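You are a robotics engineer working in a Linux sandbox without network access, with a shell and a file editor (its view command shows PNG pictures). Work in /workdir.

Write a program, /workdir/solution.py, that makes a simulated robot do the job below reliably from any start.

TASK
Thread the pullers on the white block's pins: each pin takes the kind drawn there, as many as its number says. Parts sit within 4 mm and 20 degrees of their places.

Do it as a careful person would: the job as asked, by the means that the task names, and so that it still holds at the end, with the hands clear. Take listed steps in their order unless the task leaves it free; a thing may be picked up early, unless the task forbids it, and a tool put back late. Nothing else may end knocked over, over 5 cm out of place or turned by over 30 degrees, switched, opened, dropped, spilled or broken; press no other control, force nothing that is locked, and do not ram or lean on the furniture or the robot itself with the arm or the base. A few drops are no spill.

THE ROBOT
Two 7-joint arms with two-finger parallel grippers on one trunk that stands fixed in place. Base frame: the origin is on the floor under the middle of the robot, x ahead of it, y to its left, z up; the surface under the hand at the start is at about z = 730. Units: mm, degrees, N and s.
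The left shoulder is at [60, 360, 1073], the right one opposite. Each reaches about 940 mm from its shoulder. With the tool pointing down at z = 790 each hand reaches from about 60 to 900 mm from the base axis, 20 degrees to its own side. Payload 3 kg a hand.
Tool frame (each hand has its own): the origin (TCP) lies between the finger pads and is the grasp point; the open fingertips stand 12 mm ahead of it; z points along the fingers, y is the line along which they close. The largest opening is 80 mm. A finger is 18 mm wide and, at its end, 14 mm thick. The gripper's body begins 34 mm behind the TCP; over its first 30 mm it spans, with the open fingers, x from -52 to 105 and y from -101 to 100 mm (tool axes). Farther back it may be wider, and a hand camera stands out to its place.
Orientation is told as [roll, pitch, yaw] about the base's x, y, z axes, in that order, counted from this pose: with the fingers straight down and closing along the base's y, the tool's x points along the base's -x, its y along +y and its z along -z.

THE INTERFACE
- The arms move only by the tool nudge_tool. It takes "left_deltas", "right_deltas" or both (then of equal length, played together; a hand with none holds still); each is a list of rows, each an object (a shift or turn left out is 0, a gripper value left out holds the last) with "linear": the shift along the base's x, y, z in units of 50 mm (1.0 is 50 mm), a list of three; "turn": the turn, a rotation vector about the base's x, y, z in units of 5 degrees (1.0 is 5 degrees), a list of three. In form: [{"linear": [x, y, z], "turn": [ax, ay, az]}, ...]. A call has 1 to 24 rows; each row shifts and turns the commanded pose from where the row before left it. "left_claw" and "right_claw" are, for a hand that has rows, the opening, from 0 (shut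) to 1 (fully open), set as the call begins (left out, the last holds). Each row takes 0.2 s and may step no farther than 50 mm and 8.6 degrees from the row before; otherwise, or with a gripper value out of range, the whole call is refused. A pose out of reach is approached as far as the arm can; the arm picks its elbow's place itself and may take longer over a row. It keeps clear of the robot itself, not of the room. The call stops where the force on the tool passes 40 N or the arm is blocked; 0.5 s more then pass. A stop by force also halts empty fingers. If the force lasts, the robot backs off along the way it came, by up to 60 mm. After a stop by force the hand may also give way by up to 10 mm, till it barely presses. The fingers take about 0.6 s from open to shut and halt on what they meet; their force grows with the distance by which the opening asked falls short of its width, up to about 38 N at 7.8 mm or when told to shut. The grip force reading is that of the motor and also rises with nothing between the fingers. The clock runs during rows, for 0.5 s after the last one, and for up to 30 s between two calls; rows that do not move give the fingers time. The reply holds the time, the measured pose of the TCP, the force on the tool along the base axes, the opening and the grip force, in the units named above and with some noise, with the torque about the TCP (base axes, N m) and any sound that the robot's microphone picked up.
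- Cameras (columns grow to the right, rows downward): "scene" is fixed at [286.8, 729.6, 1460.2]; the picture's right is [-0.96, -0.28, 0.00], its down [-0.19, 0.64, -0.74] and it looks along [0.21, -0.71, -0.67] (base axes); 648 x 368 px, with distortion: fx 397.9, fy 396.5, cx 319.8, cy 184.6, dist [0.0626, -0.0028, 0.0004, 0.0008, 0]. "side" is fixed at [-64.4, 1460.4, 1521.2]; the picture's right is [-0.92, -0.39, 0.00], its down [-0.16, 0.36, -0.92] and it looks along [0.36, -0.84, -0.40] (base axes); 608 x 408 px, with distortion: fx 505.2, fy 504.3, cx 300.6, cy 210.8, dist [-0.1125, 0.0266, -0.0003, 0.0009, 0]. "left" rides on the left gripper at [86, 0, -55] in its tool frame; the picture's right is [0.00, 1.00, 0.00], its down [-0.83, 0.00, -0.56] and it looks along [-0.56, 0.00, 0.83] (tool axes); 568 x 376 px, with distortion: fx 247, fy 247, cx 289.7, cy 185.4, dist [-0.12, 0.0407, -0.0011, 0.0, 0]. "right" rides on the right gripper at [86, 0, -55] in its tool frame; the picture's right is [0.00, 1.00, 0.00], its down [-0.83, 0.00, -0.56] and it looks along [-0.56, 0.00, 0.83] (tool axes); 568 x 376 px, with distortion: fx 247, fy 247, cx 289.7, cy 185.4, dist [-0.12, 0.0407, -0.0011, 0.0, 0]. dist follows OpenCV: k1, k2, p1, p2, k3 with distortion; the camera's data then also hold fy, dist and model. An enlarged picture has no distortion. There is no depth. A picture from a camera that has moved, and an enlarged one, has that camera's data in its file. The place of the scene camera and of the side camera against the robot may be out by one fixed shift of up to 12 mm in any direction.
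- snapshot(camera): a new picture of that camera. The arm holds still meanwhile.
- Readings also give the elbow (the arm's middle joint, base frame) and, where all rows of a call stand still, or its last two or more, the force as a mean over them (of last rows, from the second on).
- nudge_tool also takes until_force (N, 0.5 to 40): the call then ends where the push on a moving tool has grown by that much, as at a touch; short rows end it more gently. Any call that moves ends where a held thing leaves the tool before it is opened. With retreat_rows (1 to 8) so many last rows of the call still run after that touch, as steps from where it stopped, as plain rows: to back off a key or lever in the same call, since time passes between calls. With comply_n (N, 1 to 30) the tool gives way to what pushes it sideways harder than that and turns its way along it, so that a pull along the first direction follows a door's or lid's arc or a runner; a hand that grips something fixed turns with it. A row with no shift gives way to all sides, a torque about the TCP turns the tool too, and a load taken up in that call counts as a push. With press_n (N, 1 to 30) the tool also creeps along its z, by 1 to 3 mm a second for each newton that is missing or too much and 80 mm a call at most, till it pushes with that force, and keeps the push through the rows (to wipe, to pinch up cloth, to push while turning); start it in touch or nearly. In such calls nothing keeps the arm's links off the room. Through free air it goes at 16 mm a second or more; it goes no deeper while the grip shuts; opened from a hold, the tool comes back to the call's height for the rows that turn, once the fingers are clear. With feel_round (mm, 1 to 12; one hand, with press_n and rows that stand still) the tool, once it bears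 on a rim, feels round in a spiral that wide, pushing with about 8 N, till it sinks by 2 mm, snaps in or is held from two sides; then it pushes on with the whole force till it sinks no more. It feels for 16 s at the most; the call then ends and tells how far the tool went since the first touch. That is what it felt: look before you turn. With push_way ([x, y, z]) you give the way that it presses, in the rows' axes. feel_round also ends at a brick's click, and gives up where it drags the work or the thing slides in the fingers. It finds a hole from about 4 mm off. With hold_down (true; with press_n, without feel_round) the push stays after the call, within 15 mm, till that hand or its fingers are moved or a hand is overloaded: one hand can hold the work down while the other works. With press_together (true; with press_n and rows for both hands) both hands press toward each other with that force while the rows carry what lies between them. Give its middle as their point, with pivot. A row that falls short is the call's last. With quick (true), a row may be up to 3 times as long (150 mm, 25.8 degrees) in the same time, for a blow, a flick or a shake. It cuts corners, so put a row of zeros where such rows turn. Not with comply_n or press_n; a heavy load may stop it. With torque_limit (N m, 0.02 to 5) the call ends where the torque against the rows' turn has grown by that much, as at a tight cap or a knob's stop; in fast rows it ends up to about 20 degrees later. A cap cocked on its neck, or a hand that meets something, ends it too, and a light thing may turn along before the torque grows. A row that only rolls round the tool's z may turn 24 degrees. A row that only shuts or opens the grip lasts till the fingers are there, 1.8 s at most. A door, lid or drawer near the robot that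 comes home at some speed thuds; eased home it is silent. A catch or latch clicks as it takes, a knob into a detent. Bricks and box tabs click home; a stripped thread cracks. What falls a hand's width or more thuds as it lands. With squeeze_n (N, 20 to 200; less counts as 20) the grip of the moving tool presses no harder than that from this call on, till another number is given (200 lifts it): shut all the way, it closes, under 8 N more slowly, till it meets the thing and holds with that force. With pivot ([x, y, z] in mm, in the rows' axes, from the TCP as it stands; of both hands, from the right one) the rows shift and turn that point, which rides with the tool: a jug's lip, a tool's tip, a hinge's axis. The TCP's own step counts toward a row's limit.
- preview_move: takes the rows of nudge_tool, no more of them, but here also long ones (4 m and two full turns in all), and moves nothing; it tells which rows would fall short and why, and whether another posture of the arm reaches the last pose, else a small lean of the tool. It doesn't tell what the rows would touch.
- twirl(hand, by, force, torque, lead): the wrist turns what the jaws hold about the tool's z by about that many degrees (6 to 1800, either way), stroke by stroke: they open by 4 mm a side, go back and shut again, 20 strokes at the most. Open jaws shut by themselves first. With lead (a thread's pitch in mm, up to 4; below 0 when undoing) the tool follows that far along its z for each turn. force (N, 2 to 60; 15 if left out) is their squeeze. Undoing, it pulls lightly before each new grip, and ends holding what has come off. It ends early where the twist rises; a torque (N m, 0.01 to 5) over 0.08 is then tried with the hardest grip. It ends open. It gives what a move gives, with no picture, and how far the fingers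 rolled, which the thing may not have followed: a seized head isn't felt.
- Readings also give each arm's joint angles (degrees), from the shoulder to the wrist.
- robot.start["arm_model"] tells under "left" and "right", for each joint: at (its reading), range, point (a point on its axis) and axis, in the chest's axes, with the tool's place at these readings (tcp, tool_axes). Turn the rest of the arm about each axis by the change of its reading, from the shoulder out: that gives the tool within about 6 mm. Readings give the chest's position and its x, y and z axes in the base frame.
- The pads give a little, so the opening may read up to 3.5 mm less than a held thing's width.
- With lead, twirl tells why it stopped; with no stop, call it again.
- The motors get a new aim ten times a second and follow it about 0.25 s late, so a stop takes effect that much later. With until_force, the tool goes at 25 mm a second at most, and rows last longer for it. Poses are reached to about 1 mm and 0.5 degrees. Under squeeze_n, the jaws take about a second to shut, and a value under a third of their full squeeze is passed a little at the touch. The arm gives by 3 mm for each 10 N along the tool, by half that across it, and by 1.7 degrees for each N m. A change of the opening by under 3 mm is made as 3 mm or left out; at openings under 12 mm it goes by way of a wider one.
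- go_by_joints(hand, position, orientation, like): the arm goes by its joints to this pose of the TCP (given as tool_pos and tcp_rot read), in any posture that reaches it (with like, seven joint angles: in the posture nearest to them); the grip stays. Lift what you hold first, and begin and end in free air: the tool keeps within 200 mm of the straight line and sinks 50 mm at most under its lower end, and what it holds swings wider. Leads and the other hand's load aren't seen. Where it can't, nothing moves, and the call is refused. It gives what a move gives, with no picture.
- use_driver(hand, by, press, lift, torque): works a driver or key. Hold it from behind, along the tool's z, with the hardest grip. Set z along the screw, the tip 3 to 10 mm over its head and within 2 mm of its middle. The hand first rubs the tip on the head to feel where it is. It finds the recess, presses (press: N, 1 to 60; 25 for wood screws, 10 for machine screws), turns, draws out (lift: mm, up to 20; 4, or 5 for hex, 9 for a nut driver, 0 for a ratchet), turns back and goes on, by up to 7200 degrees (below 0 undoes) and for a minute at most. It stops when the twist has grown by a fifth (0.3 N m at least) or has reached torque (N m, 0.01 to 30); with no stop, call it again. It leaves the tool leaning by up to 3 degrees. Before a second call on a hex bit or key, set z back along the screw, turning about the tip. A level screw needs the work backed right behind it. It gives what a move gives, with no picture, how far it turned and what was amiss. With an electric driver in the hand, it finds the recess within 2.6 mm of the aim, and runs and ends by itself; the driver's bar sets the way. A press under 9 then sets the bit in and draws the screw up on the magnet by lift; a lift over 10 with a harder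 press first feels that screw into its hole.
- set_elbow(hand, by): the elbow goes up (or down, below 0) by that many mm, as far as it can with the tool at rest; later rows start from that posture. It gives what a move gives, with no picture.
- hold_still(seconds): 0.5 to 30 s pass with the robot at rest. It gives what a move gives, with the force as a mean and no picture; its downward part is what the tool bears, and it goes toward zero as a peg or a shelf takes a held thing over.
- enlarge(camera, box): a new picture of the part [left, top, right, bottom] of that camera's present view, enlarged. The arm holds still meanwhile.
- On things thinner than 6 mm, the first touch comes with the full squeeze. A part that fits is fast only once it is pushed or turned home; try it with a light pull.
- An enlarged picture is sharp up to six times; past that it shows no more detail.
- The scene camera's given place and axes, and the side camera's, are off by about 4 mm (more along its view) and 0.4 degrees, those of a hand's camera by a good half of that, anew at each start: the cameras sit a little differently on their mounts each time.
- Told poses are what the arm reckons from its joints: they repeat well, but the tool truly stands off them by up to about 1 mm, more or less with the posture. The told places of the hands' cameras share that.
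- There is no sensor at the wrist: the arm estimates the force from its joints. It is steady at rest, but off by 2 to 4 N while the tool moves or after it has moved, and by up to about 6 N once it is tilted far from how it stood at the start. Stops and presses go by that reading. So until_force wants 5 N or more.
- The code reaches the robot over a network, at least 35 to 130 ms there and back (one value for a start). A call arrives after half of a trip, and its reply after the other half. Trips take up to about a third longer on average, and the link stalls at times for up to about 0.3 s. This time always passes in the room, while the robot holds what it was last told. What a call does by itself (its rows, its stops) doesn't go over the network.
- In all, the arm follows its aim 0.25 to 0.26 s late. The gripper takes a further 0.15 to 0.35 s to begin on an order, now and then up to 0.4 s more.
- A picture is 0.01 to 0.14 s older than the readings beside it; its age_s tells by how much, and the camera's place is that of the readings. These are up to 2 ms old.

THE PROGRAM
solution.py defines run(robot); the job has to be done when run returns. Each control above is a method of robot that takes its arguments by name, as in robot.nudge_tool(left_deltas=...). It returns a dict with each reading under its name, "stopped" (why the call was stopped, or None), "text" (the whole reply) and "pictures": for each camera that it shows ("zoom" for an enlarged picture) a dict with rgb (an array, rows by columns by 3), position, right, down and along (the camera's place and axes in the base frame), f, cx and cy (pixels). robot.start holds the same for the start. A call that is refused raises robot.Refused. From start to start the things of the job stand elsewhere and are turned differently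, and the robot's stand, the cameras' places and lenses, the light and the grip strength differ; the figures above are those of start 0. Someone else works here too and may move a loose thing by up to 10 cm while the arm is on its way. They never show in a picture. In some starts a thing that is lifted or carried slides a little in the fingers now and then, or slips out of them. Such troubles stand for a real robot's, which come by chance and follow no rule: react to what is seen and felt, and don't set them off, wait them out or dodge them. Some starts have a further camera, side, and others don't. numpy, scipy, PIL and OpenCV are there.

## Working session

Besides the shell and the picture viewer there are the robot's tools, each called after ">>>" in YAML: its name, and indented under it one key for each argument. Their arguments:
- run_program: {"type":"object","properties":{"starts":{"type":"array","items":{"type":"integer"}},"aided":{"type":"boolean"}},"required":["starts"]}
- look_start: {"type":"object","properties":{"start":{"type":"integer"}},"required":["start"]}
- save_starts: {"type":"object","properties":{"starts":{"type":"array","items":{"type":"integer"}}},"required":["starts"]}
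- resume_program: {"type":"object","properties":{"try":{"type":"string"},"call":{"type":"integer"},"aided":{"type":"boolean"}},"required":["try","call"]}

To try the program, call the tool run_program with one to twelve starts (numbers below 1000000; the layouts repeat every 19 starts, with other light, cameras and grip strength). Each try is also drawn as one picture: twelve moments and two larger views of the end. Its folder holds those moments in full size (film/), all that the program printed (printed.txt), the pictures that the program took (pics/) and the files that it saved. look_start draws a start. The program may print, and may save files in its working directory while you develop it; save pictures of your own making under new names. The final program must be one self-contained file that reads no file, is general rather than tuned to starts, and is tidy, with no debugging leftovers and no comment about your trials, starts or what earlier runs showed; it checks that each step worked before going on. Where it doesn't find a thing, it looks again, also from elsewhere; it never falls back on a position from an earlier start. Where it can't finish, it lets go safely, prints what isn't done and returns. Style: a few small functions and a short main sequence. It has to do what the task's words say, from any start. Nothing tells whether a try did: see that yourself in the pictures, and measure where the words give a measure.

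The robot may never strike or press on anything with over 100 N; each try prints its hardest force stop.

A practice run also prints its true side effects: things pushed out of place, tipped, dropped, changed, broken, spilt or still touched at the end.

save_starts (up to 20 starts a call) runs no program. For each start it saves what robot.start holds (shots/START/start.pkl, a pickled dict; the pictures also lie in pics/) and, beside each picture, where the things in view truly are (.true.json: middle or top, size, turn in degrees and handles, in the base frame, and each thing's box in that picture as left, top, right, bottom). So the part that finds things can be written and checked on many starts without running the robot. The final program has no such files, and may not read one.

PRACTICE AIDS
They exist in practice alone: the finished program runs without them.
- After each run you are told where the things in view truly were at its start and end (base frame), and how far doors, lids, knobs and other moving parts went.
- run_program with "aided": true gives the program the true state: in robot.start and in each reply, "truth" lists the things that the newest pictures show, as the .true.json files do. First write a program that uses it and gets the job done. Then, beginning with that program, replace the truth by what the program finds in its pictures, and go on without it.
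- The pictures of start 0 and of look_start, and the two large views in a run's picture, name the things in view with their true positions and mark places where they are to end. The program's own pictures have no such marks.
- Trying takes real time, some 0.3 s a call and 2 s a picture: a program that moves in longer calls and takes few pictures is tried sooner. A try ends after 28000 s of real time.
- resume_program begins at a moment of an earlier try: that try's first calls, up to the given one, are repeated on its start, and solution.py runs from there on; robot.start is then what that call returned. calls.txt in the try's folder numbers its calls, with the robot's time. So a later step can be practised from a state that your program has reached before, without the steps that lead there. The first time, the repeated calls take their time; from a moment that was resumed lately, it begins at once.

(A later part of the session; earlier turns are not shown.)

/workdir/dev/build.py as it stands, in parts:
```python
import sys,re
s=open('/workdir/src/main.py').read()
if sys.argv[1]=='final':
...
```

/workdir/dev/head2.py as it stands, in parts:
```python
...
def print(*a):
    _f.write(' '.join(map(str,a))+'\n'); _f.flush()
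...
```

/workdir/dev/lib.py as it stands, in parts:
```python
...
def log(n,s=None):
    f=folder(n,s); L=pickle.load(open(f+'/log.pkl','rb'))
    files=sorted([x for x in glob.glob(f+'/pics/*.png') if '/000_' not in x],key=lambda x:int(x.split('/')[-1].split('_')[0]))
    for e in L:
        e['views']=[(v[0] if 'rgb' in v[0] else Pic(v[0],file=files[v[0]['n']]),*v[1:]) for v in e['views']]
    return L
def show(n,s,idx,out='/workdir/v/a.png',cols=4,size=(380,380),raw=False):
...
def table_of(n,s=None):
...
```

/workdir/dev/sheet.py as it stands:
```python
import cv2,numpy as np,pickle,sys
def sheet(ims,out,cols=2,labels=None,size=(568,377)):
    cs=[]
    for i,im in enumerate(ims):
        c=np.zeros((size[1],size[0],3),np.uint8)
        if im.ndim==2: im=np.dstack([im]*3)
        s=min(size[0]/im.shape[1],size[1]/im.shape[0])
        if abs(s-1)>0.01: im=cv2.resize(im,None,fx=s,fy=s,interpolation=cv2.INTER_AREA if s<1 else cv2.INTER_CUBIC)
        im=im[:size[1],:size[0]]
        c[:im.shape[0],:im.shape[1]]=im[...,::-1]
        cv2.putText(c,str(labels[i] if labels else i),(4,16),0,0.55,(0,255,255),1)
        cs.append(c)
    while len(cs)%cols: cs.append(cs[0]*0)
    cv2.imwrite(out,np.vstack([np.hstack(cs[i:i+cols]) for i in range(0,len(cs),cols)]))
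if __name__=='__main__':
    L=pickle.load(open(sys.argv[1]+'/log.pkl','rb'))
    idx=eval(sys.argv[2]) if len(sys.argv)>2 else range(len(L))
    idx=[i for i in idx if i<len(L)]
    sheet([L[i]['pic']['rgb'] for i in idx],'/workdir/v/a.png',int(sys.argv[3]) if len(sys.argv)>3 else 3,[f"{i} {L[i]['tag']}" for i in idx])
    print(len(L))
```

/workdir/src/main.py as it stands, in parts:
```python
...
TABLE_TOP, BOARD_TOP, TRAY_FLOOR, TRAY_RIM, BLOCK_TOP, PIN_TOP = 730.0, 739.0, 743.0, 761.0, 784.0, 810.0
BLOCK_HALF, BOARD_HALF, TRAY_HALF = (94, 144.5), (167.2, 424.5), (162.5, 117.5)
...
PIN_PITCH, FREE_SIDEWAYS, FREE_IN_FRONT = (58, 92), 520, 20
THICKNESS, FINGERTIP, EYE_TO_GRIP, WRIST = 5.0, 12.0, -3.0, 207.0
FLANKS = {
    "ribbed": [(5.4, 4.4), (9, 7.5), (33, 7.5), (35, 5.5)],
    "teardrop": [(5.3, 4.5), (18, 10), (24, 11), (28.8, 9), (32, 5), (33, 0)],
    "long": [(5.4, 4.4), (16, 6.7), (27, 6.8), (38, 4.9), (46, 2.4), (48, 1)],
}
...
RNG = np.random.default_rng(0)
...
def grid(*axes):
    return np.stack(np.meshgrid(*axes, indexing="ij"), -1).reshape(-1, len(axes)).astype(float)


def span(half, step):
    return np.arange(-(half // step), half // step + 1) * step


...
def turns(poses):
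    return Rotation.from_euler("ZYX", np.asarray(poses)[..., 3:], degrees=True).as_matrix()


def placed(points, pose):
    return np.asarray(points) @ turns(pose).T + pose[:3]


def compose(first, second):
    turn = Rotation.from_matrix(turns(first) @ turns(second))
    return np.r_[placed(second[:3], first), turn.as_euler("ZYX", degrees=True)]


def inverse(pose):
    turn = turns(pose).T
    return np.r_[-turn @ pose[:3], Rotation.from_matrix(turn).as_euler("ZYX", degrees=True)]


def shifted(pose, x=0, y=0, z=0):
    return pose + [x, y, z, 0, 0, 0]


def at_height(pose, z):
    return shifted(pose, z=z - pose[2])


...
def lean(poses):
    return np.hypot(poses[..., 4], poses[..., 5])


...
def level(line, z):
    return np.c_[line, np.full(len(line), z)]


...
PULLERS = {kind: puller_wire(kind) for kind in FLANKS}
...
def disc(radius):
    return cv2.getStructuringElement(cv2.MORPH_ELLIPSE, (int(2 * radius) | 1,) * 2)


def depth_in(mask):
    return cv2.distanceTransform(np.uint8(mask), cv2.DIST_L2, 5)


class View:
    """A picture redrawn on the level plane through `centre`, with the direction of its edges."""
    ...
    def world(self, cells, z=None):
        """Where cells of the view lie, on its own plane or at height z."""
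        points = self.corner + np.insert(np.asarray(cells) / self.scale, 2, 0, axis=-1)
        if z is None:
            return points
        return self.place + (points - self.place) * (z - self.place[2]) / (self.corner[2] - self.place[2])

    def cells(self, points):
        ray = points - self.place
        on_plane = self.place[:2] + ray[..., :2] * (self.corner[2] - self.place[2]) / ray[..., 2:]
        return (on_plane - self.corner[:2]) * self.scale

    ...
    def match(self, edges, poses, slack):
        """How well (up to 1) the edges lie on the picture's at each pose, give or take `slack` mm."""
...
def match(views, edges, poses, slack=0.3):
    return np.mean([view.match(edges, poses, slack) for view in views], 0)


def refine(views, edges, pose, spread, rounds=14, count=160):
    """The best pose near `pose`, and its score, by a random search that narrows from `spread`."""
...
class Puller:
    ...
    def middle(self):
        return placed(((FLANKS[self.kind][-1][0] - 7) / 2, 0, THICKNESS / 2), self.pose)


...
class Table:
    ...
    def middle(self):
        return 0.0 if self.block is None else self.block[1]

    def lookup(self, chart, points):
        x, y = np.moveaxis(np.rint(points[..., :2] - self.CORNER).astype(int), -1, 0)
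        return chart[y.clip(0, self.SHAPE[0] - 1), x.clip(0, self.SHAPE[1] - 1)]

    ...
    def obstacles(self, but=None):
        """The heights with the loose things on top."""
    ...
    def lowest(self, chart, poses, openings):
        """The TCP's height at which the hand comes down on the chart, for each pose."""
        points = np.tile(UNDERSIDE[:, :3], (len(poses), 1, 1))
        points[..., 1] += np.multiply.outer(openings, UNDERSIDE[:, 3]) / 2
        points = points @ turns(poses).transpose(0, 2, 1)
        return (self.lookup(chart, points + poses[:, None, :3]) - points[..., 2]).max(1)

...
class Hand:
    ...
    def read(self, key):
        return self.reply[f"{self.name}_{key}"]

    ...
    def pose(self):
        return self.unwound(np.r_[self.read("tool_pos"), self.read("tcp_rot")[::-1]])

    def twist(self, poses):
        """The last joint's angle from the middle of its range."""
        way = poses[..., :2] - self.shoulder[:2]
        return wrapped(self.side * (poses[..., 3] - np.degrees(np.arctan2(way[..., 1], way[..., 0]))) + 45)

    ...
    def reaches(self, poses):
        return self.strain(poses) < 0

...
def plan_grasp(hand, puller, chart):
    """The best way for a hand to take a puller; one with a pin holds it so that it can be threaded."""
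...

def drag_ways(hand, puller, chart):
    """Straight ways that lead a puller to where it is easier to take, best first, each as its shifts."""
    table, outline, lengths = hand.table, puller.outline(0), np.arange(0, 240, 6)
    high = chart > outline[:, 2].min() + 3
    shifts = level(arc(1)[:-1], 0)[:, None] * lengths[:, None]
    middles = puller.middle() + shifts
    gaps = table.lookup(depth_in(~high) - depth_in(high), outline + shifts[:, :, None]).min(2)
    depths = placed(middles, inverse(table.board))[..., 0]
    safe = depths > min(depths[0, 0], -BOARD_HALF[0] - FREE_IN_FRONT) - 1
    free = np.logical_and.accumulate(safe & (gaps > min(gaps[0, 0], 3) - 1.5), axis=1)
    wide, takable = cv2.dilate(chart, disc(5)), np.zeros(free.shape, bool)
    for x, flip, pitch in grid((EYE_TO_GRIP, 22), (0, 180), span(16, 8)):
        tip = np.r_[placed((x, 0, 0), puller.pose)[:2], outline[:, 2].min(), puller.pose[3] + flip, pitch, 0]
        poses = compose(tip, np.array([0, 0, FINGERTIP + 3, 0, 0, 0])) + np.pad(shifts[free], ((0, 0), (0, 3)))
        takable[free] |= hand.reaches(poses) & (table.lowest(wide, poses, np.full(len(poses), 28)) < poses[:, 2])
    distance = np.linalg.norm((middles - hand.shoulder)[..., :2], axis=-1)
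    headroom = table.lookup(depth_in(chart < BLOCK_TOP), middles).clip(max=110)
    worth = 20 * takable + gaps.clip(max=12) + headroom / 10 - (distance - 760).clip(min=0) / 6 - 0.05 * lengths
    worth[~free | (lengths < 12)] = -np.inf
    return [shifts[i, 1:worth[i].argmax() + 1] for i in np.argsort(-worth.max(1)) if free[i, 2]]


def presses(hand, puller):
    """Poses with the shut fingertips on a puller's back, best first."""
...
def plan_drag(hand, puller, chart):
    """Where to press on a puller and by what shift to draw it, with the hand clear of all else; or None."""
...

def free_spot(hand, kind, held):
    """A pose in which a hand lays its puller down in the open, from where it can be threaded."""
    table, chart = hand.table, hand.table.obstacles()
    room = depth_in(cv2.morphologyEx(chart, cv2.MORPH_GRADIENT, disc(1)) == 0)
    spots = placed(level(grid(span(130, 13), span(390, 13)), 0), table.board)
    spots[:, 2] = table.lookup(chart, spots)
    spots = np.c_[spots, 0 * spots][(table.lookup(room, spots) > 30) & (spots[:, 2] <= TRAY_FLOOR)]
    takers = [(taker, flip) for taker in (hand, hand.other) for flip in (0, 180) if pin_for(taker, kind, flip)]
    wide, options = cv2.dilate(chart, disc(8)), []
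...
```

```bash
cd /workdir && cat > /tmp/t3.py <<'E'
import sys; sys.path.insert(0,'/workdir/dev')
from lib import *
t,hands=table_of(16,15); h=hands[0]
p=min(t.pullers,key=lambda p:np.linalg.norm(p.middle()[:2]-(830,115)))
p.pose=np.array([818.4,122.6,741.3,309.7,15.3,-17.4]); p.tries=1
ch=t.obstacles(but=p); wide=cv2.dilate(ch,disc(2))
print(plan_grasp(h,p,ch)); print(plan_drag(h,p,ch))
print([w[-1] for w in drag_ways(h,p,ch)])
c=presses(h,p); ok=c[np.concatenate([t.lowest(wide,q,np.zeros(len(q))) for q in np.array_split(c,20)])<c[:,2]-1.5]; print(len(c),len(ok)); print(ok[:30])
E
OMP_NUM_THREADS=1 python3 /tmp/t3.py; for f in runs/01[56]_start*/out.txt; do grep -v "elbow" $f | grep -B1 -A4 "DRAG \[" | grep -A5 "TILTED" | grep "inspect\|DRAG\|dragged\|FETCH" | cut -c1-150 | sed "s#^#${f:5:11} #"; done | grep -v "015_start15\|016_start15"
```

```text
None
(array([827.61, 115.6 , 757.84, 320.  ,  -8.  ,   0.  ]), array([21.74, 81.14,  0.  ]))
[array([21.74, 81.14,  0.  ]), array([24.  , 41.57,  0.  ]), array([25.46, 25.46,  0.  ]), array([23.18,  6.21,  0.  ]), array([25.98, 15.  ,  0.  ]), array([24.,  0.,  0.]), array([23.18, -6.21,  0.  ]), array([ 20.78, -12.  ,   0.  ]), array([ 21.21, -21.21,   0.  ]), array([ 21.  , -36.37,   0.  ]), array([ 21.74, -81.14,   0.  ]), array([  0., 162.,   0.]), array([ -0., -12.,   0.])]
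7333 191
[[827.61 115.6  757.84 320.    -8.     0.  ]
 [828.98 118.53 757.84 170.     8.     0.  ]
 [829.07 119.62 757.84 180.     8.     0.  ]
 [828.98 120.7  757.84 190.     8.     0.  ]
 [828.98 120.7  757.84  10.    -8.     0.  ]
 [826.51 123.67 758.9   10.    -8.     0.  ]
 [831.16 114.51 756.79 160.     8.     0.  ]
 [828.69 117.48 757.84 160.     8.     0.  ]
 [826.92 118.69 758.71  10.    -8.     0.  ]
 [828.69 121.76 757.84  20.    -8.     0.  ]
 [830.61 116.65 757.19 180.    12.     0.  ]
 [825.14 118.57 758.9  320.    -8.     0.  ]
 [826.23 124.72 758.9   20.    -8.     0.  ]
 [830.53 117.57 757.19 190.    12.     0.  ]
 [827.02 117.61 758.71 180.     8.     0.  ]
 [826.61 122.59 758.9  180.     8.     0.  ]
 [826.51 121.5  758.9  170.     8.     0.  ]
 [829.3  111.86 756.79 310.    -8.     0.  ]
 [827.82 121.47 758.03 330.    -8.     0.  ]
 [831.44 117.74 756.79 190.     8.     0.  ]
 [826.51 123.67 758.9  190.     8.     0.  ]
 [824.46 121.66 759.76  10.    -8.     0.  ]
 [829.39 115.72 757.65  10.    -8.     0.  ]
 [828.69 121.76 757.84 200.     8.     0.  ]
 [827.2  120.58 758.03 320.    -8.     0.  ]
 [826.92 118.69 758.71 190.     8.     0.  ]
 [828.56 125.68 758.03  10.    -8.     0.  ]
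 [826.92 116.52 758.71 170.     8.     0.  ]
 [826.23 124.72 758.9  200.     8.     0.  ]
 [824.18 122.71 759.76  20.    -8.     0.  ]]
015_start10  182  269.1   #22 inspect ribbed [793.1 -52.7 733.6 227.3 -13.5 -13.7] score 0.64 floor 730.00 flat 0.51 off 1.23 chose TILTED
015_start10  182  269.1    DRAG [776.2 -68.4 756.8 15.0 0.0 0.0] [18.0 -31.2 0.0]
015_start10  190  285.1    dragged [-0.4 0.7 -0.4 0.4 0.1 -0.1] [17.7 -31.5 -4.6 -0.0 0.0 0.0] [-0.8, 1.3, 0.7]
015_start10  191  286.7 FETCH ribbed [801.5 -93.7 739.2] try 2 right
015_start11  958 1326.6   #180 inspect teardrop [844.1 -195.0 807.4 146.3 36.6 -26.8] score 0.23 floor 796.28 flat 0.23 off 7.79 chose TILTED
015_start11  958 1326.6    DRAG [825.5 -185.6 806.9 0.0 -16.0 0.0] [-36.0 0.0 0.0]
015_start11  963 1335.0 FETCH teardrop [833.6 -189.4 801.4] try 5 right
015_start11  971 1345.6   #183 inspect teardrop [844.6 -196.8 730.0 151.6 8.8 -6.3] score 0.63 floor 796.28 flat 0.19 off 5.87 chose TILTED
015_start3/  184  266.2   #21 inspect ribbed [776.1 -138.0 737.2 288.3 7.5 -23.1] score 0.67 floor 730.00 flat 0.44 off 0.81 chose TILTED
015_start3/  184  266.2    DRAG [778.7 -148.4 753.6 345.0 0.0 0.0] [25.5 25.5 0.0]
015_start3/  192  281.8    dragged [0.9 0.6 2.2 0.1 0.0 0.0] [24.2 24.5 -5.1 -0.0 0.0 -0.1] [-0.1, -0.1, -1.6]
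015_start3/  193  283.1 FETCH ribbed [806.1 -126.3 737.6] try 2 right
015_start3/  272  402.7   #34 inspect ribbed [776.4 140.7 738.8 48.3 10.9 12.6] score 0.66 floor 730.00 flat 0.54 off 3.83 chose TILTED
015_start3/  272  402.7    DRAG [793.3 149.2 753.0 300.0 -8.0 0.0] [36.0 0.0 0.0]
015_start3/  278  414.7    dragged [0.4 -0.0 3.2 -0.1 0.1 0.2] [35.5 -0.8 -4.1 0.0 -0.1 0.0] [0.6, -1.5, 0.6]
015_start3/  279  416.1 FETCH ribbed [822.0 150.7 738.6] try 2 left
015_start4/  190  283.8   #22 inspect ribbed [779.7 -222.1 738.4 311.1 10.6 -5.0] score 0.78 floor 730.00 flat 0.66 off 3.23 chose TILTED
015_start4/  190  283.8    DRAG [794.9 -238.8 751.3 75.0 0.0 0.0] [36.0 0.0 0.0]
015_start4/  200  300.3    dragged [0.2 0.2 1.7 0.4 0.3 0.2] [35.9 -0.7 -3.7 -0.1 0.0 0.0] [-0.6, -0.7, -0.1]
015_start4/  201  301.7 FETCH ribbed [824.7 -234.1 738.3] try 2 right
015_start9/  364  528.2   #54 inspect ribbed [565.2 302.3 738.1 139.5 13.0 10.8] score 0.73 floor 730.00 flat 0.68 off 4.10 chose TILTED
015_start9/  364  528.2    DRAG [550.9 315.7 750.7 285.0 0.0 0.0] [-9.3 34.8 0.0]
015_start9/  370  538.4    dragged [0.3 -0.3 3.8 0.3 -0.1 -0.3] [-9.3 35.4 -4.2 -0.0 0.0 0.0] [0.0, 0.0, -0.3]
015_start9/  371  539.8 FETCH ribbed [545.2 346.7 737.4] try 2 left
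016_start0/  100  149.3   #4 inspect ribbed [757.0 -473.1 741.7 184.0 0.5 4.4] score 0.74 floor 743.00 flat 0.73 off 0.67 chose TILTED
016_start0/  100  149.3    DRAG [740.9 -473.9 758.6 80.0 0.0 0.0] [-15.0 26.0 0.0]
016_start0/  108  162.9    dragged [0.4 0.4 2.0 0.3 0.0 -0.3] [-14.0 24.7 -0.1 0.0 0.1 -0.1] [0.3, -2.2, 4.6]
016_start0/  109  164.3 FETCH ribbed [729.1 -448.9 744.1] try 2 right
016_start0/  253  367.4   #32 inspect ribbed [743.4 161.9 741.9 294.2 -0.1 0.6] score 0.68 floor 743.00 flat 0.66 off 0.44 chose TILTED
016_start0/  253  367.4    DRAG [749.9 147.3 758.9 190.0 0.0 0.0] [-18.0 0.0 0.0]
016_start0/  263  382.3    dragged [0.0 -1.0 1.2 0.0 0.2 -0.2] [-16.8 0.3 0.1 0.0 0.2 0.1] [2.7, 0.8, 6.1]
016_start0/  264  383.7 FETCH ribbed [731.3 149.4 744.4] try 2 left
016_start4/  198  288.7   #22 inspect ribbed [779.7 -222.2 737.6 311.2 10.9 -2.6] score 0.74 floor 730.00 flat 0.66 off 3.00 chose TILTED
016_start4/  198  288.7    DRAG [790.8 -234.6 751.5 200.0 0.0 0.0] [18.0 -31.2 0.0]
016_start4/  206  304.8    dragged [0.6 0.2 -4.2 -0.1 0.1 0.2] [17.6 -29.4 0.1 -0.0 0.2 -0.2] [-0.3, 2.6, 6.8]
016_start4/  207  306.2 FETCH ribbed [807.2 -263.2 737.5] try 2 right
016_start6/  328  485.2   #42 inspect ribbed [726.2 333.6 737.4 67.7 8.3 19.6] score 0.66 floor 730.00 flat 0.48 off 0.69 chose TILTED
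016_start6/  328  485.2    DRAG [734.1 348.2 751.8 180.0 0.0 0.0] [23.2 6.2 0.0]
016_start6/  337  499.5    dragged [0.6 0.1 2.7 -0.1 0.0 0.2] [22.1 6.4 -4.6 0.0 0.0 0.0] [0.4, 0.6, 2.8]
016_start6/  338  500.9 FETCH ribbed [754.2 353.0 737.7] try 2 left
016_start8/  869 1219.1   #147 inspect long [727.9 -96.5 732.4 90.2 -7.6 3.7] score 0.43 floor 730.00 flat 0.42 off 0.66 chose TILTED
016_start8/  869 1219.1    DRAG [719.9 -70.4 754.7 10.0 12.0 0.0] [31.1 -115.9 0.0]
016_start8/  872 1225.4    DRAG [728.2 -81.3 755.6 150.0 8.0 8.0] [14.0 52.2 0.0]
```

```bash
cd /workdir && python3 - <<'E'
s=open('src/main.py').read()
a=s.index('def drag_ways(hand, puller, chart):'); b=s.index('def free_spot(')
new='''def passable(hand, poses, wide):
    """Those poses in which the shut hand is within reach and clear of the chart."""
    poses = poses[hand.strain(poses) < 9]
    return poses[hand.table.lowest(wide, poses, np.zeros(len(poses))) < poses[:, 2] - 1.5]


def presses(hand, puller, wide):
    """Poses with the shut fingertips on a puller's back, best first."""
    along = range(0, FLANKS[puller.kind][-1][0] - 2, 4)
    x, y, yaw, pitch, roll = grid(along, span(6, 3), range(0, 360, 10), span(24, 4), span(16, 8)).T
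    poses = np.c_[placed(level(np.c_[x, y], THICKNESS), puller.pose), yaw, pitch, roll]
    corners = level(np.c_[-8 * np.sign(pitch), 12 * np.sign(roll)], FINGERTIP)
    poses[:, :3] += np.einsum("nij,nj->ni", turns(poses), corners)
    strain = hand.strain(poses)
    cost = (np.hypot((x - 16) / 2, 2 * y) + abs(pitch) + 2 * abs(roll) + strain.clip(min=0)
            + 0.01 * abs(hand.twist(poses) - hand.twist(hand.pose)) + RNG.uniform(0, 2 * puller.tries, len(x)))
    usable = np.flatnonzero((strain < 9) & ((abs(y) < 6) | (lean(poses) == 0)) & ((y == 0) | (roll == 0)))
    poses, clear = poses[usable[np.argsort(cost[usable])]], poses[:0]
    while len(poses) and len(clear) < 200:
        poses, clear = poses[400:], np.r_[clear, passable(hand, poses[:400], wide)]
    return clear


def drag_ways(hand, puller, chart):
    """Straight ways that lead a puller to where it is easier to take, best first.

    Each comes as its shifts, and the shift at which a leaning puller drops off its rest.
    """
    table, outline, lengths = hand.table, puller.outline(0), np.arange(0, 240, 6)
    high = chart > outline[:, 2].min() + 3
    headings = np.radians(np.arange(0, 360, 7.5))
    shifts = np.c_[np.cos(headings), np.sin(headings), 0 * headings][:, None] * lengths[:, None]
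    middles = puller.middle() + shifts
    gaps = table.lookup(depth_in(~high) - depth_in(high), outline + shifts[:, :, None]).min(2)
    depths = placed(middles, inverse(table.board))[..., 0]
    safe = depths > min(depths[0, 0], -BOARD_HALF[0] - FREE_IN_FRONT) - 1
    free = np.logical_and.accumulate(safe & (gaps > min(gaps[0, 0], 3) - 1.5), axis=1)
    wide, takable = cv2.dilate(chart, disc(5)), np.zeros(free.shape, bool)
    for x, flip, pitch in grid((EYE_TO_GRIP, 22), (0, 180), span(16, 8)):
        untried = free & ~takable
        tip = np.r_[placed((x, 0, 0), puller.pose)[:2], outline[:, 2].min(), puller.pose[3] + flip, pitch, 0]
        poses = compose(tip, np.array([0, 0, FINGERTIP + 3, 0, 0, 0])) + np.pad(shifts[untried], ((0, 0), (0, 3)))
        takable[untried] = hand.reaches(poses) & (table.lowest(wide, poses, np.full(len(poses), 28)) < poses[:, 2])
    distance = np.linalg.norm((middles - hand.shoulder)[..., :2], axis=-1)
    headroom = table.lookup(depth_in(chart < BLOCK_TOP), middles).clip(max=110)
    worth = 20 * takable + gaps.clip(max=12) + headroom / 10 - (distance - 760).clip(min=0) / 6 - 0.05 * lengths
    worth[~free | (lengths < 12)] = -np.inf
    return [(shifts[i, 1:worth[i].argmax() + 1], shifts[i, (gaps[i] > 0).argmax()])
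            for i in np.argsort(-worth.max(1)) if free[i, 2]]


def plan_drag(hand, puller, chart):
    """Where to press on a puller and by what shift to draw it, with the hand clear of all else; or None."""
    wide = cv2.dilate(chart, disc(2))
    clear, floor = presses(hand, puller, wide), puller.outline(0)[:, 2].min()
    for shifts, drop in drag_ways(hand, puller, chart) if len(clear) else ():
        fitting, plan = clear, None
        for count, shift in enumerate(shifts, 1):
            fitting = shifted(passable(hand, shifted(fitting, *shift), wide), *-shift)
            if not len(fitting):
                break
            plan = (fitting[0], shift) if count >= min(3, len(shifts)) else None
        fallen = Puller(puller.kind, at_height(shifted(puller.pose, *drop), floor) * (1, 1, 1, 1, 0, 0))
        if plan and (lean(puller.pose) < 6 or puller.tries > 4 or len(presses(hand, fallen, wide)) > 50):
            return plan
    return None


'''
open('src/main.py','w').write(s[:a]+new+s[b:])
E
cat > /tmp/t3.py <<'E'
import sys,time; sys.path.insert(0,'/workdir/dev')
from lib import *
t,hands=table_of(16,15); h=hands[0]
p=min(t.pullers,key=lambda p:np.linalg.norm(p.middle()[:2]-(830,115)))
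p.pose=np.array([818.4,122.6,741.3,309.7,15.3,-17.4]); p.tries=1
ch=t.obstacles(but=p); wide=cv2.dilate(ch,disc(2))
t0=time.process_time();print(plan_drag(h,p,ch),time.process_time()-t0)
floor=p.outline(0)[:,2].min(); print(floor)
for w,d in drag_ways(h,p,ch)[:30]:
    f=Puller(p.kind, at_height(shifted(p.pose, *d), floor) * (1, 1, 1, 1, 0, 0))
    print(w[-1],d,len(presses(h,f,wide)))
E
OMP_NUM_THREADS=1 python3 /tmp/t3.py
```

```text
(array([829.07, 119.62, 757.84, 180.  ,   8.  ,   0.  ]), array([ 21.93, 166.56,   0.  ])) 1.66995447
730.4288742417018
[ 21.93 166.56   0.  ] [10.96 83.28  0.  ] 222
[21.74 81.14  0.  ] [10.87 40.57  0.  ] 34
[21.92 28.56  0.  ] [10.96 14.28  0.  ] 7
[22.96 55.43  0.  ] [11.48 27.72  0.  ] 18
[24.   41.57  0.  ] [12.   20.78  0.  ] 18
[23.8  18.26  0.  ] [14.28 10.96  0.  ] 23
[22.17  9.18  0.  ] [11.09  4.59  0.  ] 6
[25.46 25.46  0.  ] [12.73 12.73  0.  ] 12
[23.18  6.21  0.  ] [11.59  3.11  0.  ] 9
[25.98 15.    0.  ] [15.59  9.    0.  ] 29
[23.79  3.13  0.  ] [11.9   1.57  0.  ] 9
[24.  0.  0.] [12.  0.  0.] 8
[23.79 -3.13  0.  ] [11.9  -1.57  0.  ] 6
[23.18 -6.21  0.  ] [11.59 -3.11  0.  ] 5
[22.17 -9.18  0.  ] [11.09 -4.59  0.  ] 2
[ 23.8  -18.26   0.  ] [ 14.28 -10.96   0.  ] 4
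[ 20.78 -12.     0.  ] [15.59 -9.    0.  ] 7
[ 21.92 -28.56   0.  ] [ 10.96 -14.28   0.  ] 0
[ 21.21 -21.21   0.  ] [ 12.73 -12.73   0.  ] 2
[ 21.   -36.37   0.  ] [ 12.   -20.78   0.  ] 1
[ 20.66 -49.89   0.  ] [ 11.48 -27.72   0.  ] 0
[ 21.74 -81.14   0.  ] [ 10.87 -40.57   0.  ] 0
[  0. 162.   0.] [0. 0. 0.] 0
[  15.66 -118.97    0.  ] [ 10.96 -83.28   0.  ] 0
[ -0. -12.   0.] [-0. -0.  0.] 0
```

```bash
cd /workdir && python3 -c "
import sys; sys.path.insert(0,'dev')
from lib import *
import scipy; print(scipy.__version__)
t,h=table_of(16,15)
print(passable(h[0],np.zeros((0,6)),t.heights).shape)"; grep -v "elbow\|   found\|pin " runs/016_start8/out.txt | grep -v "digit\|   over\|threading\|seated\|hover\| held " | cut -c1-190 | awk '$1>640' | head -120
```

```text
1.16.1
(0, 6)
 641  897.5   #102 above teardrop [733.3 -143.8 730.0 275.0 0.0 0.0] score 0.70 ground 9.00
 644  900.4   #103 inspect teardrop [733.5 -143.8 729.1 275.0 -2.0 2.0] score 0.72 floor 730.00 flat 0.73 off 0.43 chose flat
 644  900.4    grasp right [740.4 -156.2 742.0 5.0 0.0 0.0] 39.96 47.96 49.04 indirect
 654  914.4    shut 39.30 39.96 25.70 [-0.3 1.3 0.9 0.2 0.4 -0.2]
 655  915.8    set down [638.1 -345.0 755.9 -0.1 0.4 -0.2] [632.4 -333.3 743.0 -90.0 0.0 0.0]
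 662  926.5 FETCH teardrop [632.4 -346.3 745.5] try 4 right
 665  929.1   #105 above teardrop [633.7 -332.7 743.0 270.1 0.0 0.0] score 0.76 ground 0.00
 665  929.1    grasp right [633.7 -329.7 755.0 90.1 0.0 0.0] 13.96 21.96 10.77 direct
 675  943.6    shut 12.90 13.96 27.30 [-0.0 -0.6 1.0 0.1 -0.3 -0.3]
 688  959.5 FETCH teardrop [541.4 -419.9 746.8] try 1 right
 691  962.8   #110 above teardrop [553.5 -421.5 743.0 174.1 0.0 0.0] score 0.70 ground 0.00
 691  962.8    grasp right [540.6 -420.2 756.0 84.1 0.0 0.0] 39.96 47.96 35.10 indirect
 697  972.1    shut 39.30 39.96 25.40 [0.2 -0.6 0.7 0.1 -0.3 0.2]
 698  973.4    set down [558.6 -376.8 756.7 90.1 -0.3 0.2] [571.3 -376.2 743.0 180.0 0.0 0.0]
 705  983.9 FETCH teardrop [558.3 -376.2 745.5] try 2 right
 707  985.5   #112 above teardrop [571.2 -375.3 743.0 180.1 0.0 0.0] score 0.68 ground 0.00
 707  985.5    grasp right [574.2 -375.3 755.0 0.1 0.0 0.0] 13.96 21.96 10.82 direct
 714  997.4    shut 12.90 13.96 26.70 [0.6 -0.4 0.2 0.1 0.1 0.0]
 725 1011.8 FETCH long [481.3 -371.1 744.0] try 1 right
 728 1014.9   #117 above long [479.5 -392.0 743.0 84.6 0.0 0.0] score 0.78 ground 0.00
 728 1014.9    grasp right [479.2 -395.0 755.0 264.6 0.0 0.0] 13.96 21.96 12.86 direct
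 737 1030.2    shut 12.90 13.96 27.50 [-0.3 -0.7 0.8 -0.3 -0.3 -0.2]
 750 1050.5 FETCH long [676.1 -279.6 745.2] try 1 right
 753 1053.0   #122 above long [673.6 -299.8 743.0 81.9 0.0 0.0] score 0.74 ground 0.00
 753 1053.0    grasp right [673.1 -302.8 755.0 261.9 0.0 0.0] 13.96 21.96 13.10 direct
 763 1069.6    shut 12.90 13.96 26.80 [0.1 0.8 0.7 0.0 0.0 -0.3]
 776 1090.2 FETCH long [529.7 -280.3 745.5] try 1 right
 779 1093.3   #127 above long [533.3 -259.5 743.0 260.3 0.0 0.0] score 0.78 ground 0.00
 779 1093.3    grasp right [533.8 -256.5 755.0 80.3 0.0 0.0] 13.96 21.96 11.44 direct
 785 1102.3    shut 12.90 13.96 27.00 [0.8 0.1 0.9 -0.2 -0.1 0.2]
 797 1117.6 FETCH long [373.1 -92.0 727.1] try 1 right
 800 1120.9   #132 above long [355.9 -100.8 730.0 20.7 0.0 0.0] score 0.68 ground 9.00
 802 1122.9   #133 inspect long [356.9 -100.9 731.3 20.5 -13.4 -6.7] score 0.73 floor 730.00 flat 0.53 off 0.44 chose TILTED
 802 1122.9    grasp right [356.2 -100.8 742.0 18.9 0.0 0.0] 13.96 21.96 39.98 indirect
 809 1134.9    shut 13.20 13.96 27.10 [-0.1 0.2 0.9 -0.1 0.0 0.0]
 810 1136.2    set down [448.5 -272.8 754.4 -0.6 13.5 5.0] [446.4 -272.1 743.0 0.0 0.0 0.0]
 816 1145.5 FETCH long [466.9 -272.1 745.5] try 2 right
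 819 1147.4   #135 above long [446.1 -272.3 743.0 -0.2 0.0 0.0] score 0.83 ground 0.00
 819 1147.4    grasp right [443.1 -272.3 755.0 179.8 0.0 0.0] 13.96 21.96 13.17 direct
 829 1164.0    shut 12.90 13.96 26.90 [0.4 -0.3 0.8 -0.2 0.3 0.2]
 842 1180.5 FETCH long [728.0 -74.9 732.2] try 1 right
 845 1183.2   #140 above long [728.7 -96.8 730.0 92.1 0.0 0.0] score 0.41 ground 9.00
 849 1187.6   #141 inspect long [727.8 -96.4 734.7 90.3 -2.3 2.6] score 0.44 floor 730.00 flat 0.42 off 1.46 chose TILTED
 849 1187.6    grasp right [726.7 -76.1 750.5 0.3 16.0 0.0] 54.98 62.98 48.66 indirect
 852 1193.9    PICK FAILED
 852 1193.9 FETCH long [727.8 -76.1 738.0] try 2 right
 856 1200.1   #143 above long [728.7 -97.0 730.0 92.6 0.0 0.0] score 0.40 ground 9.00
 859 1203.2   #144 inspect long [728.0 -96.5 734.7 90.3 -2.8 2.6] score 0.43 floor 730.00 flat 0.41 off 1.67 chose TILTED
 859 1203.2    grasp right [726.9 -76.1 750.5 0.3 16.0 0.0] 54.98 62.98 57.16 indirect
 862 1209.6    PICK FAILED
 862 1209.6 FETCH long [728.0 -76.1 738.2] try 3 right
 866 1215.8   #146 above long [729.0 -96.9 730.0 92.9 0.0 0.0] score 0.42 ground 9.00
 869 1219.1   #147 inspect long [727.9 -96.5 732.4 90.2 -7.6 3.7] score 0.43 floor 730.00 flat 0.42 off 0.66 chose TILTED
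 869 1219.1    DRAG [719.9 -70.4 754.7 10.0 12.0 0.0] [31.1 -115.9 0.0]
 872 1225.4    DRAG [728.2 -81.3 755.6 150.0 8.0 8.0] [14.0 52.2 0.0]
 885 1249.0     ! nudge_tool stopped in row 7 (left hand): the force on the tool passed its limit at 40 N (the readings are from after the stop); the commanded pose is now the measured one [
 885 1249.0    drag stopped [0.5 5.9 -4.7 -0.0 0.1 0.0] stopped in row 7 (left hand): the force on the tool passed its limit at 40 N (the readings
 886 1253.5    dragged [-0.0 0.0 1.6 -0.1 -0.1 0.0] [14.1 52.1 -4.0 -0.0 -0.4 0.0] [-0.2, -1.2, 0.2]
 887 1254.9 FETCH long [744.2 -23.0 737.6] try 4 right
 895 1272.2   #150 missing long [742.8 -43.0 732.4 86.5 -7.6 3.7]
 900 1277.4   #151 follow None [589.2 -26.5 0.0 -0.0 0.0 0.0] score 0.69 by [-1.3 -1.3 -0.0]
 902 1279.2   #152 around None None found True
 902 1279.2 FETCH long [729.4 -75.9 727.6] try 5 right
 904 1281.4   #153 above long [730.7 -96.0 730.0 93.0 0.0 0.0] score 0.81 ground 9.00
 908 1285.2   #154 inspect long [730.7 -95.9 729.9 92.9 0.1 -0.8] score 0.76 floor 730.00 flat 0.76 off 0.25 chose flat
 908 1285.2    DRAG none
 908 1285.2    DRAG none
 908 1285.2 FETCH long [433.0 320.5 741.2] try 1 left
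 914 1296.6   #155 above long [433.5 301.4 743.0 89.7 0.0 0.0] score 0.60 ground 0.00
 914 1296.6    grasp left [433.5 298.5 755.0 89.7 0.0 0.0] 13.96 21.96 10.50 direct
 921 1308.9    shut 12.90 13.96 27.30 [0.4 0.1 0.8 0.1 0.0 -0.1]
 933 1328.2 FETCH long [729.6 -75.5 732.5] try 6 right
 939 1339.7   #160 above long [730.5 -95.2 730.0 92.8 0.0 0.0] score 0.74 ground 9.00
 942 1342.5   #161 inspect long [730.6 -95.1 730.3 92.8 0.4 -3.4] score 0.76 floor 730.00 flat 0.78 off 0.33 chose flat
 942 1342.5    DRAG [736.5 -94.9 747.0 350.0 0.0 0.0] [12.0 0.0 0.0]
 951 1358.1    dragged [0.4 -0.2 -0.2 -0.3 -0.1 -0.2] [11.2 1.2 0.2 0.2 0.0 0.2] [-2.5, -0.5, 6.6]
 952 1359.5 FETCH long [741.3 -73.4 732.5] try 7 right
 956 1366.0   #163 above long [742.2 -94.4 730.0 93.1 0.0 0.0] score 0.74 ground 0.00
 956 1366.0    grasp right [742.6 -74.0 743.1 357.1 8.0 0.0] 54.77 62.77 45.63 indirect
 963 1379.3    shut 53.50 54.77 24.40 [0.1 0.1 0.9 0.1 -0.1 -0.5]
 964 1380.6    set down [658.1 -294.5 757.0 23.8 7.9 -0.5] [666.9 -313.1 743.0 120.0 0.0 0.0]
 971 1391.3 FETCH long [656.7 -295.3 745.5] try 8 right
 973 1392.7   #165 above long [665.6 -314.6 743.0 119.4 0.0 0.0] score 0.75 ground 0.00
 973 1392.7    grasp right [667.1 -317.2 755.0 299.4 0.0 0.0] 13.96 21.96 12.17 direct
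 983 1407.3    shut 12.90 13.96 26.80 [0.4 0.8 0.5 -0.1 -0.1 0.0]
 999 1429.8   #170 follow None [589.9 -26.1 0.0 0.0 0.0 0.0] score 0.70 by [-0.7 -0.9 -0.0]
1001 1431.4   #171 end None None left 0
1003 1433.2   #172 end None None left 0
1003 1433.2 END [(3, 3), (3, 3), (1, 1), (2, 2), (3, 3), (1, 1), (3, 3), (2, 2), (2, 2)] 20
```

```bash
cd /workdir && grep -v "elbow" runs/016_start8/out.txt | awk '$1>842 && $1<910' | cut -c1-170 | grep "hover"; python3 -c "
import sys; sys.path.insert(0,'dev')
from lib import *
show(16,8,[140,141,142,148,149,153,154],cols=5,size=(300,300))"
```

```text
 852 1193.9   #142 hover long [728.1 -95.7 734.7 90.9 -2.3 2.6] score 0.33 by [0.3 0.7 0.6]
 862 1209.6   #145 hover long [727.9 -95.7 734.7 91.3 -2.8 2.6] score 0.34 by [-0.0 0.8 0.9]
 872 1225.4   #148 hover long [729.4 -95.7 732.4 93.8 -7.6 3.7] score 0.28 by [1.4 0.8 3.6]
 879 1241.2   #149 hover long [728.7 -95.1 732.4 86.5 -7.6 3.7] score 0.64 by [0.8 1.4 -3.7]
```

View /workdir/v/a.png

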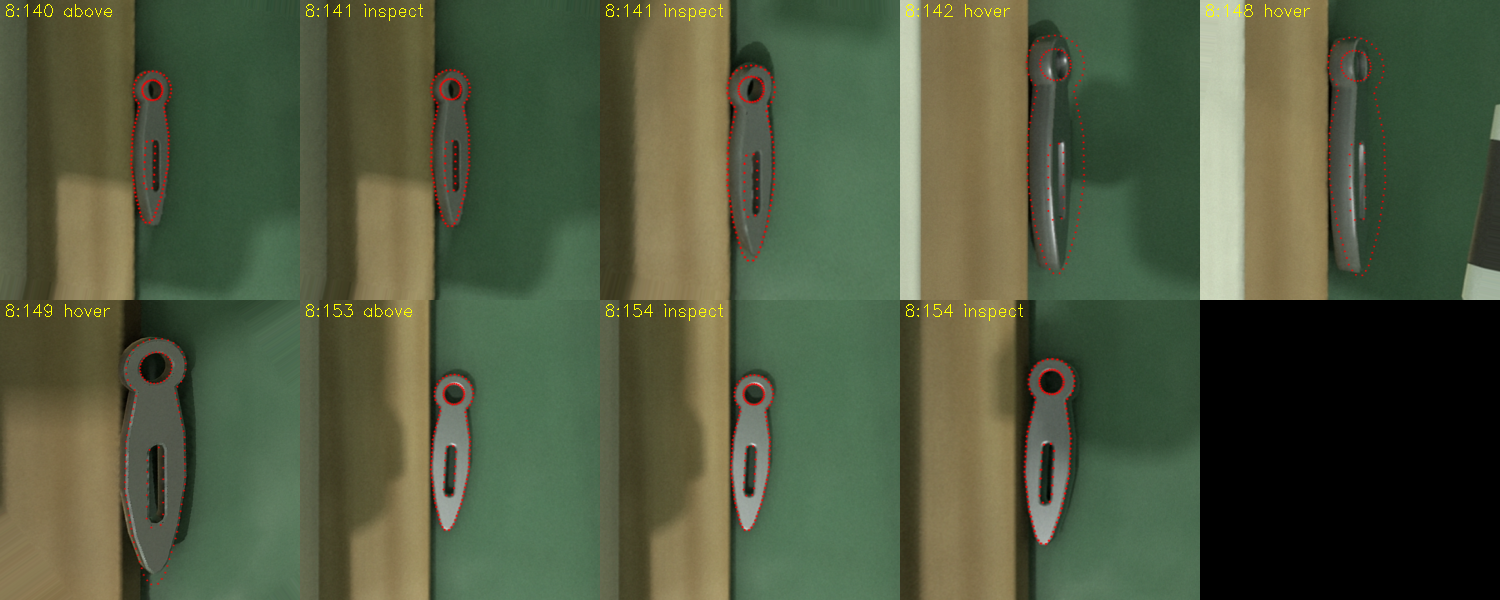

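```bash
cd /workdir && cat > /tmp/t4.py <<'E'
import sys,time; sys.path.insert(0,'/workdir/dev')
from lib import *
import glob
def fit2(views, edges, eye, flat):
    fits=[]
    for roll in span(50,25):
        options = grid(flat[2] + np.arange(-8, 36, 2), flat[3]+span(4,4), span(45, 7.5), roll+span(8,8))
        poses = np.c_[[views[0].world(eye, z) for z in options[:, 0]], options[:, 1:]]
        poses[:, :3] -= THICKNESS * turns(poses)[:, :, 2]
        for pose in poses[np.argsort(-match(views, edges, poses, 0.8))[:2]]:
            fits.append(refine(views, edges, pose, (1,1, 1.2, 2, 4, 7)))
    return max(fits,key=lambda f:f[1])
for f in sorted(glob.glob('/workdir/runs/016_start*')):
    s=int(f.split('start')[-1]); L=log(16,s)
    for i,e in enumerate(L):
        if e['tag']=='inspect':
            vs=[View(*a) for a in e['views']]; flat=L[i-1]['pose']; edges=PULLERS[e['kind']]
            eye=vs[0].cells(placed((0,0,THICKNESS),flat))
            t0=time.process_time(); p,sc=fit2(vs,edges,eye,flat)
            if sc>e['score']+0.03 or sc<0.55 or sc<e['score']-0.03: print(s,i,e['kind'],e['pose'],round(e['score'],2),'->',p,round(sc,2),round(e['flat'],2),round(time.process_time()-t0,1),flush=True)
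E
OMP_NUM_THREADS=1 python3 /tmp/t4.py
```

```text
17 46 ribbed [687.2  457.34 732.1  181.54   3.78   1.84] 0.56 -> [686.72 455.61 735.05 180.26  -0.19  38.83] 0.71 0.53 0.5
8 141 long [727.8  -96.45 734.68  90.3   -2.31   2.58] 0.44 -> [726.23 -96.53 735.23  89.43   2.97  46.11] 0.52 0.42 0.6
8 144 long [727.98 -96.46 734.73  90.35  -2.79   2.6 ] 0.43 -> [726.19 -96.61 735.81  89.74   0.8   43.55] 0.56 0.41 0.6
8 147 long [727.91 -96.52 732.44  90.24  -7.61   3.69] 0.43 -> [726.4  -96.57 735.08  89.83   0.26  44.11] 0.56 0.42 0.6
```

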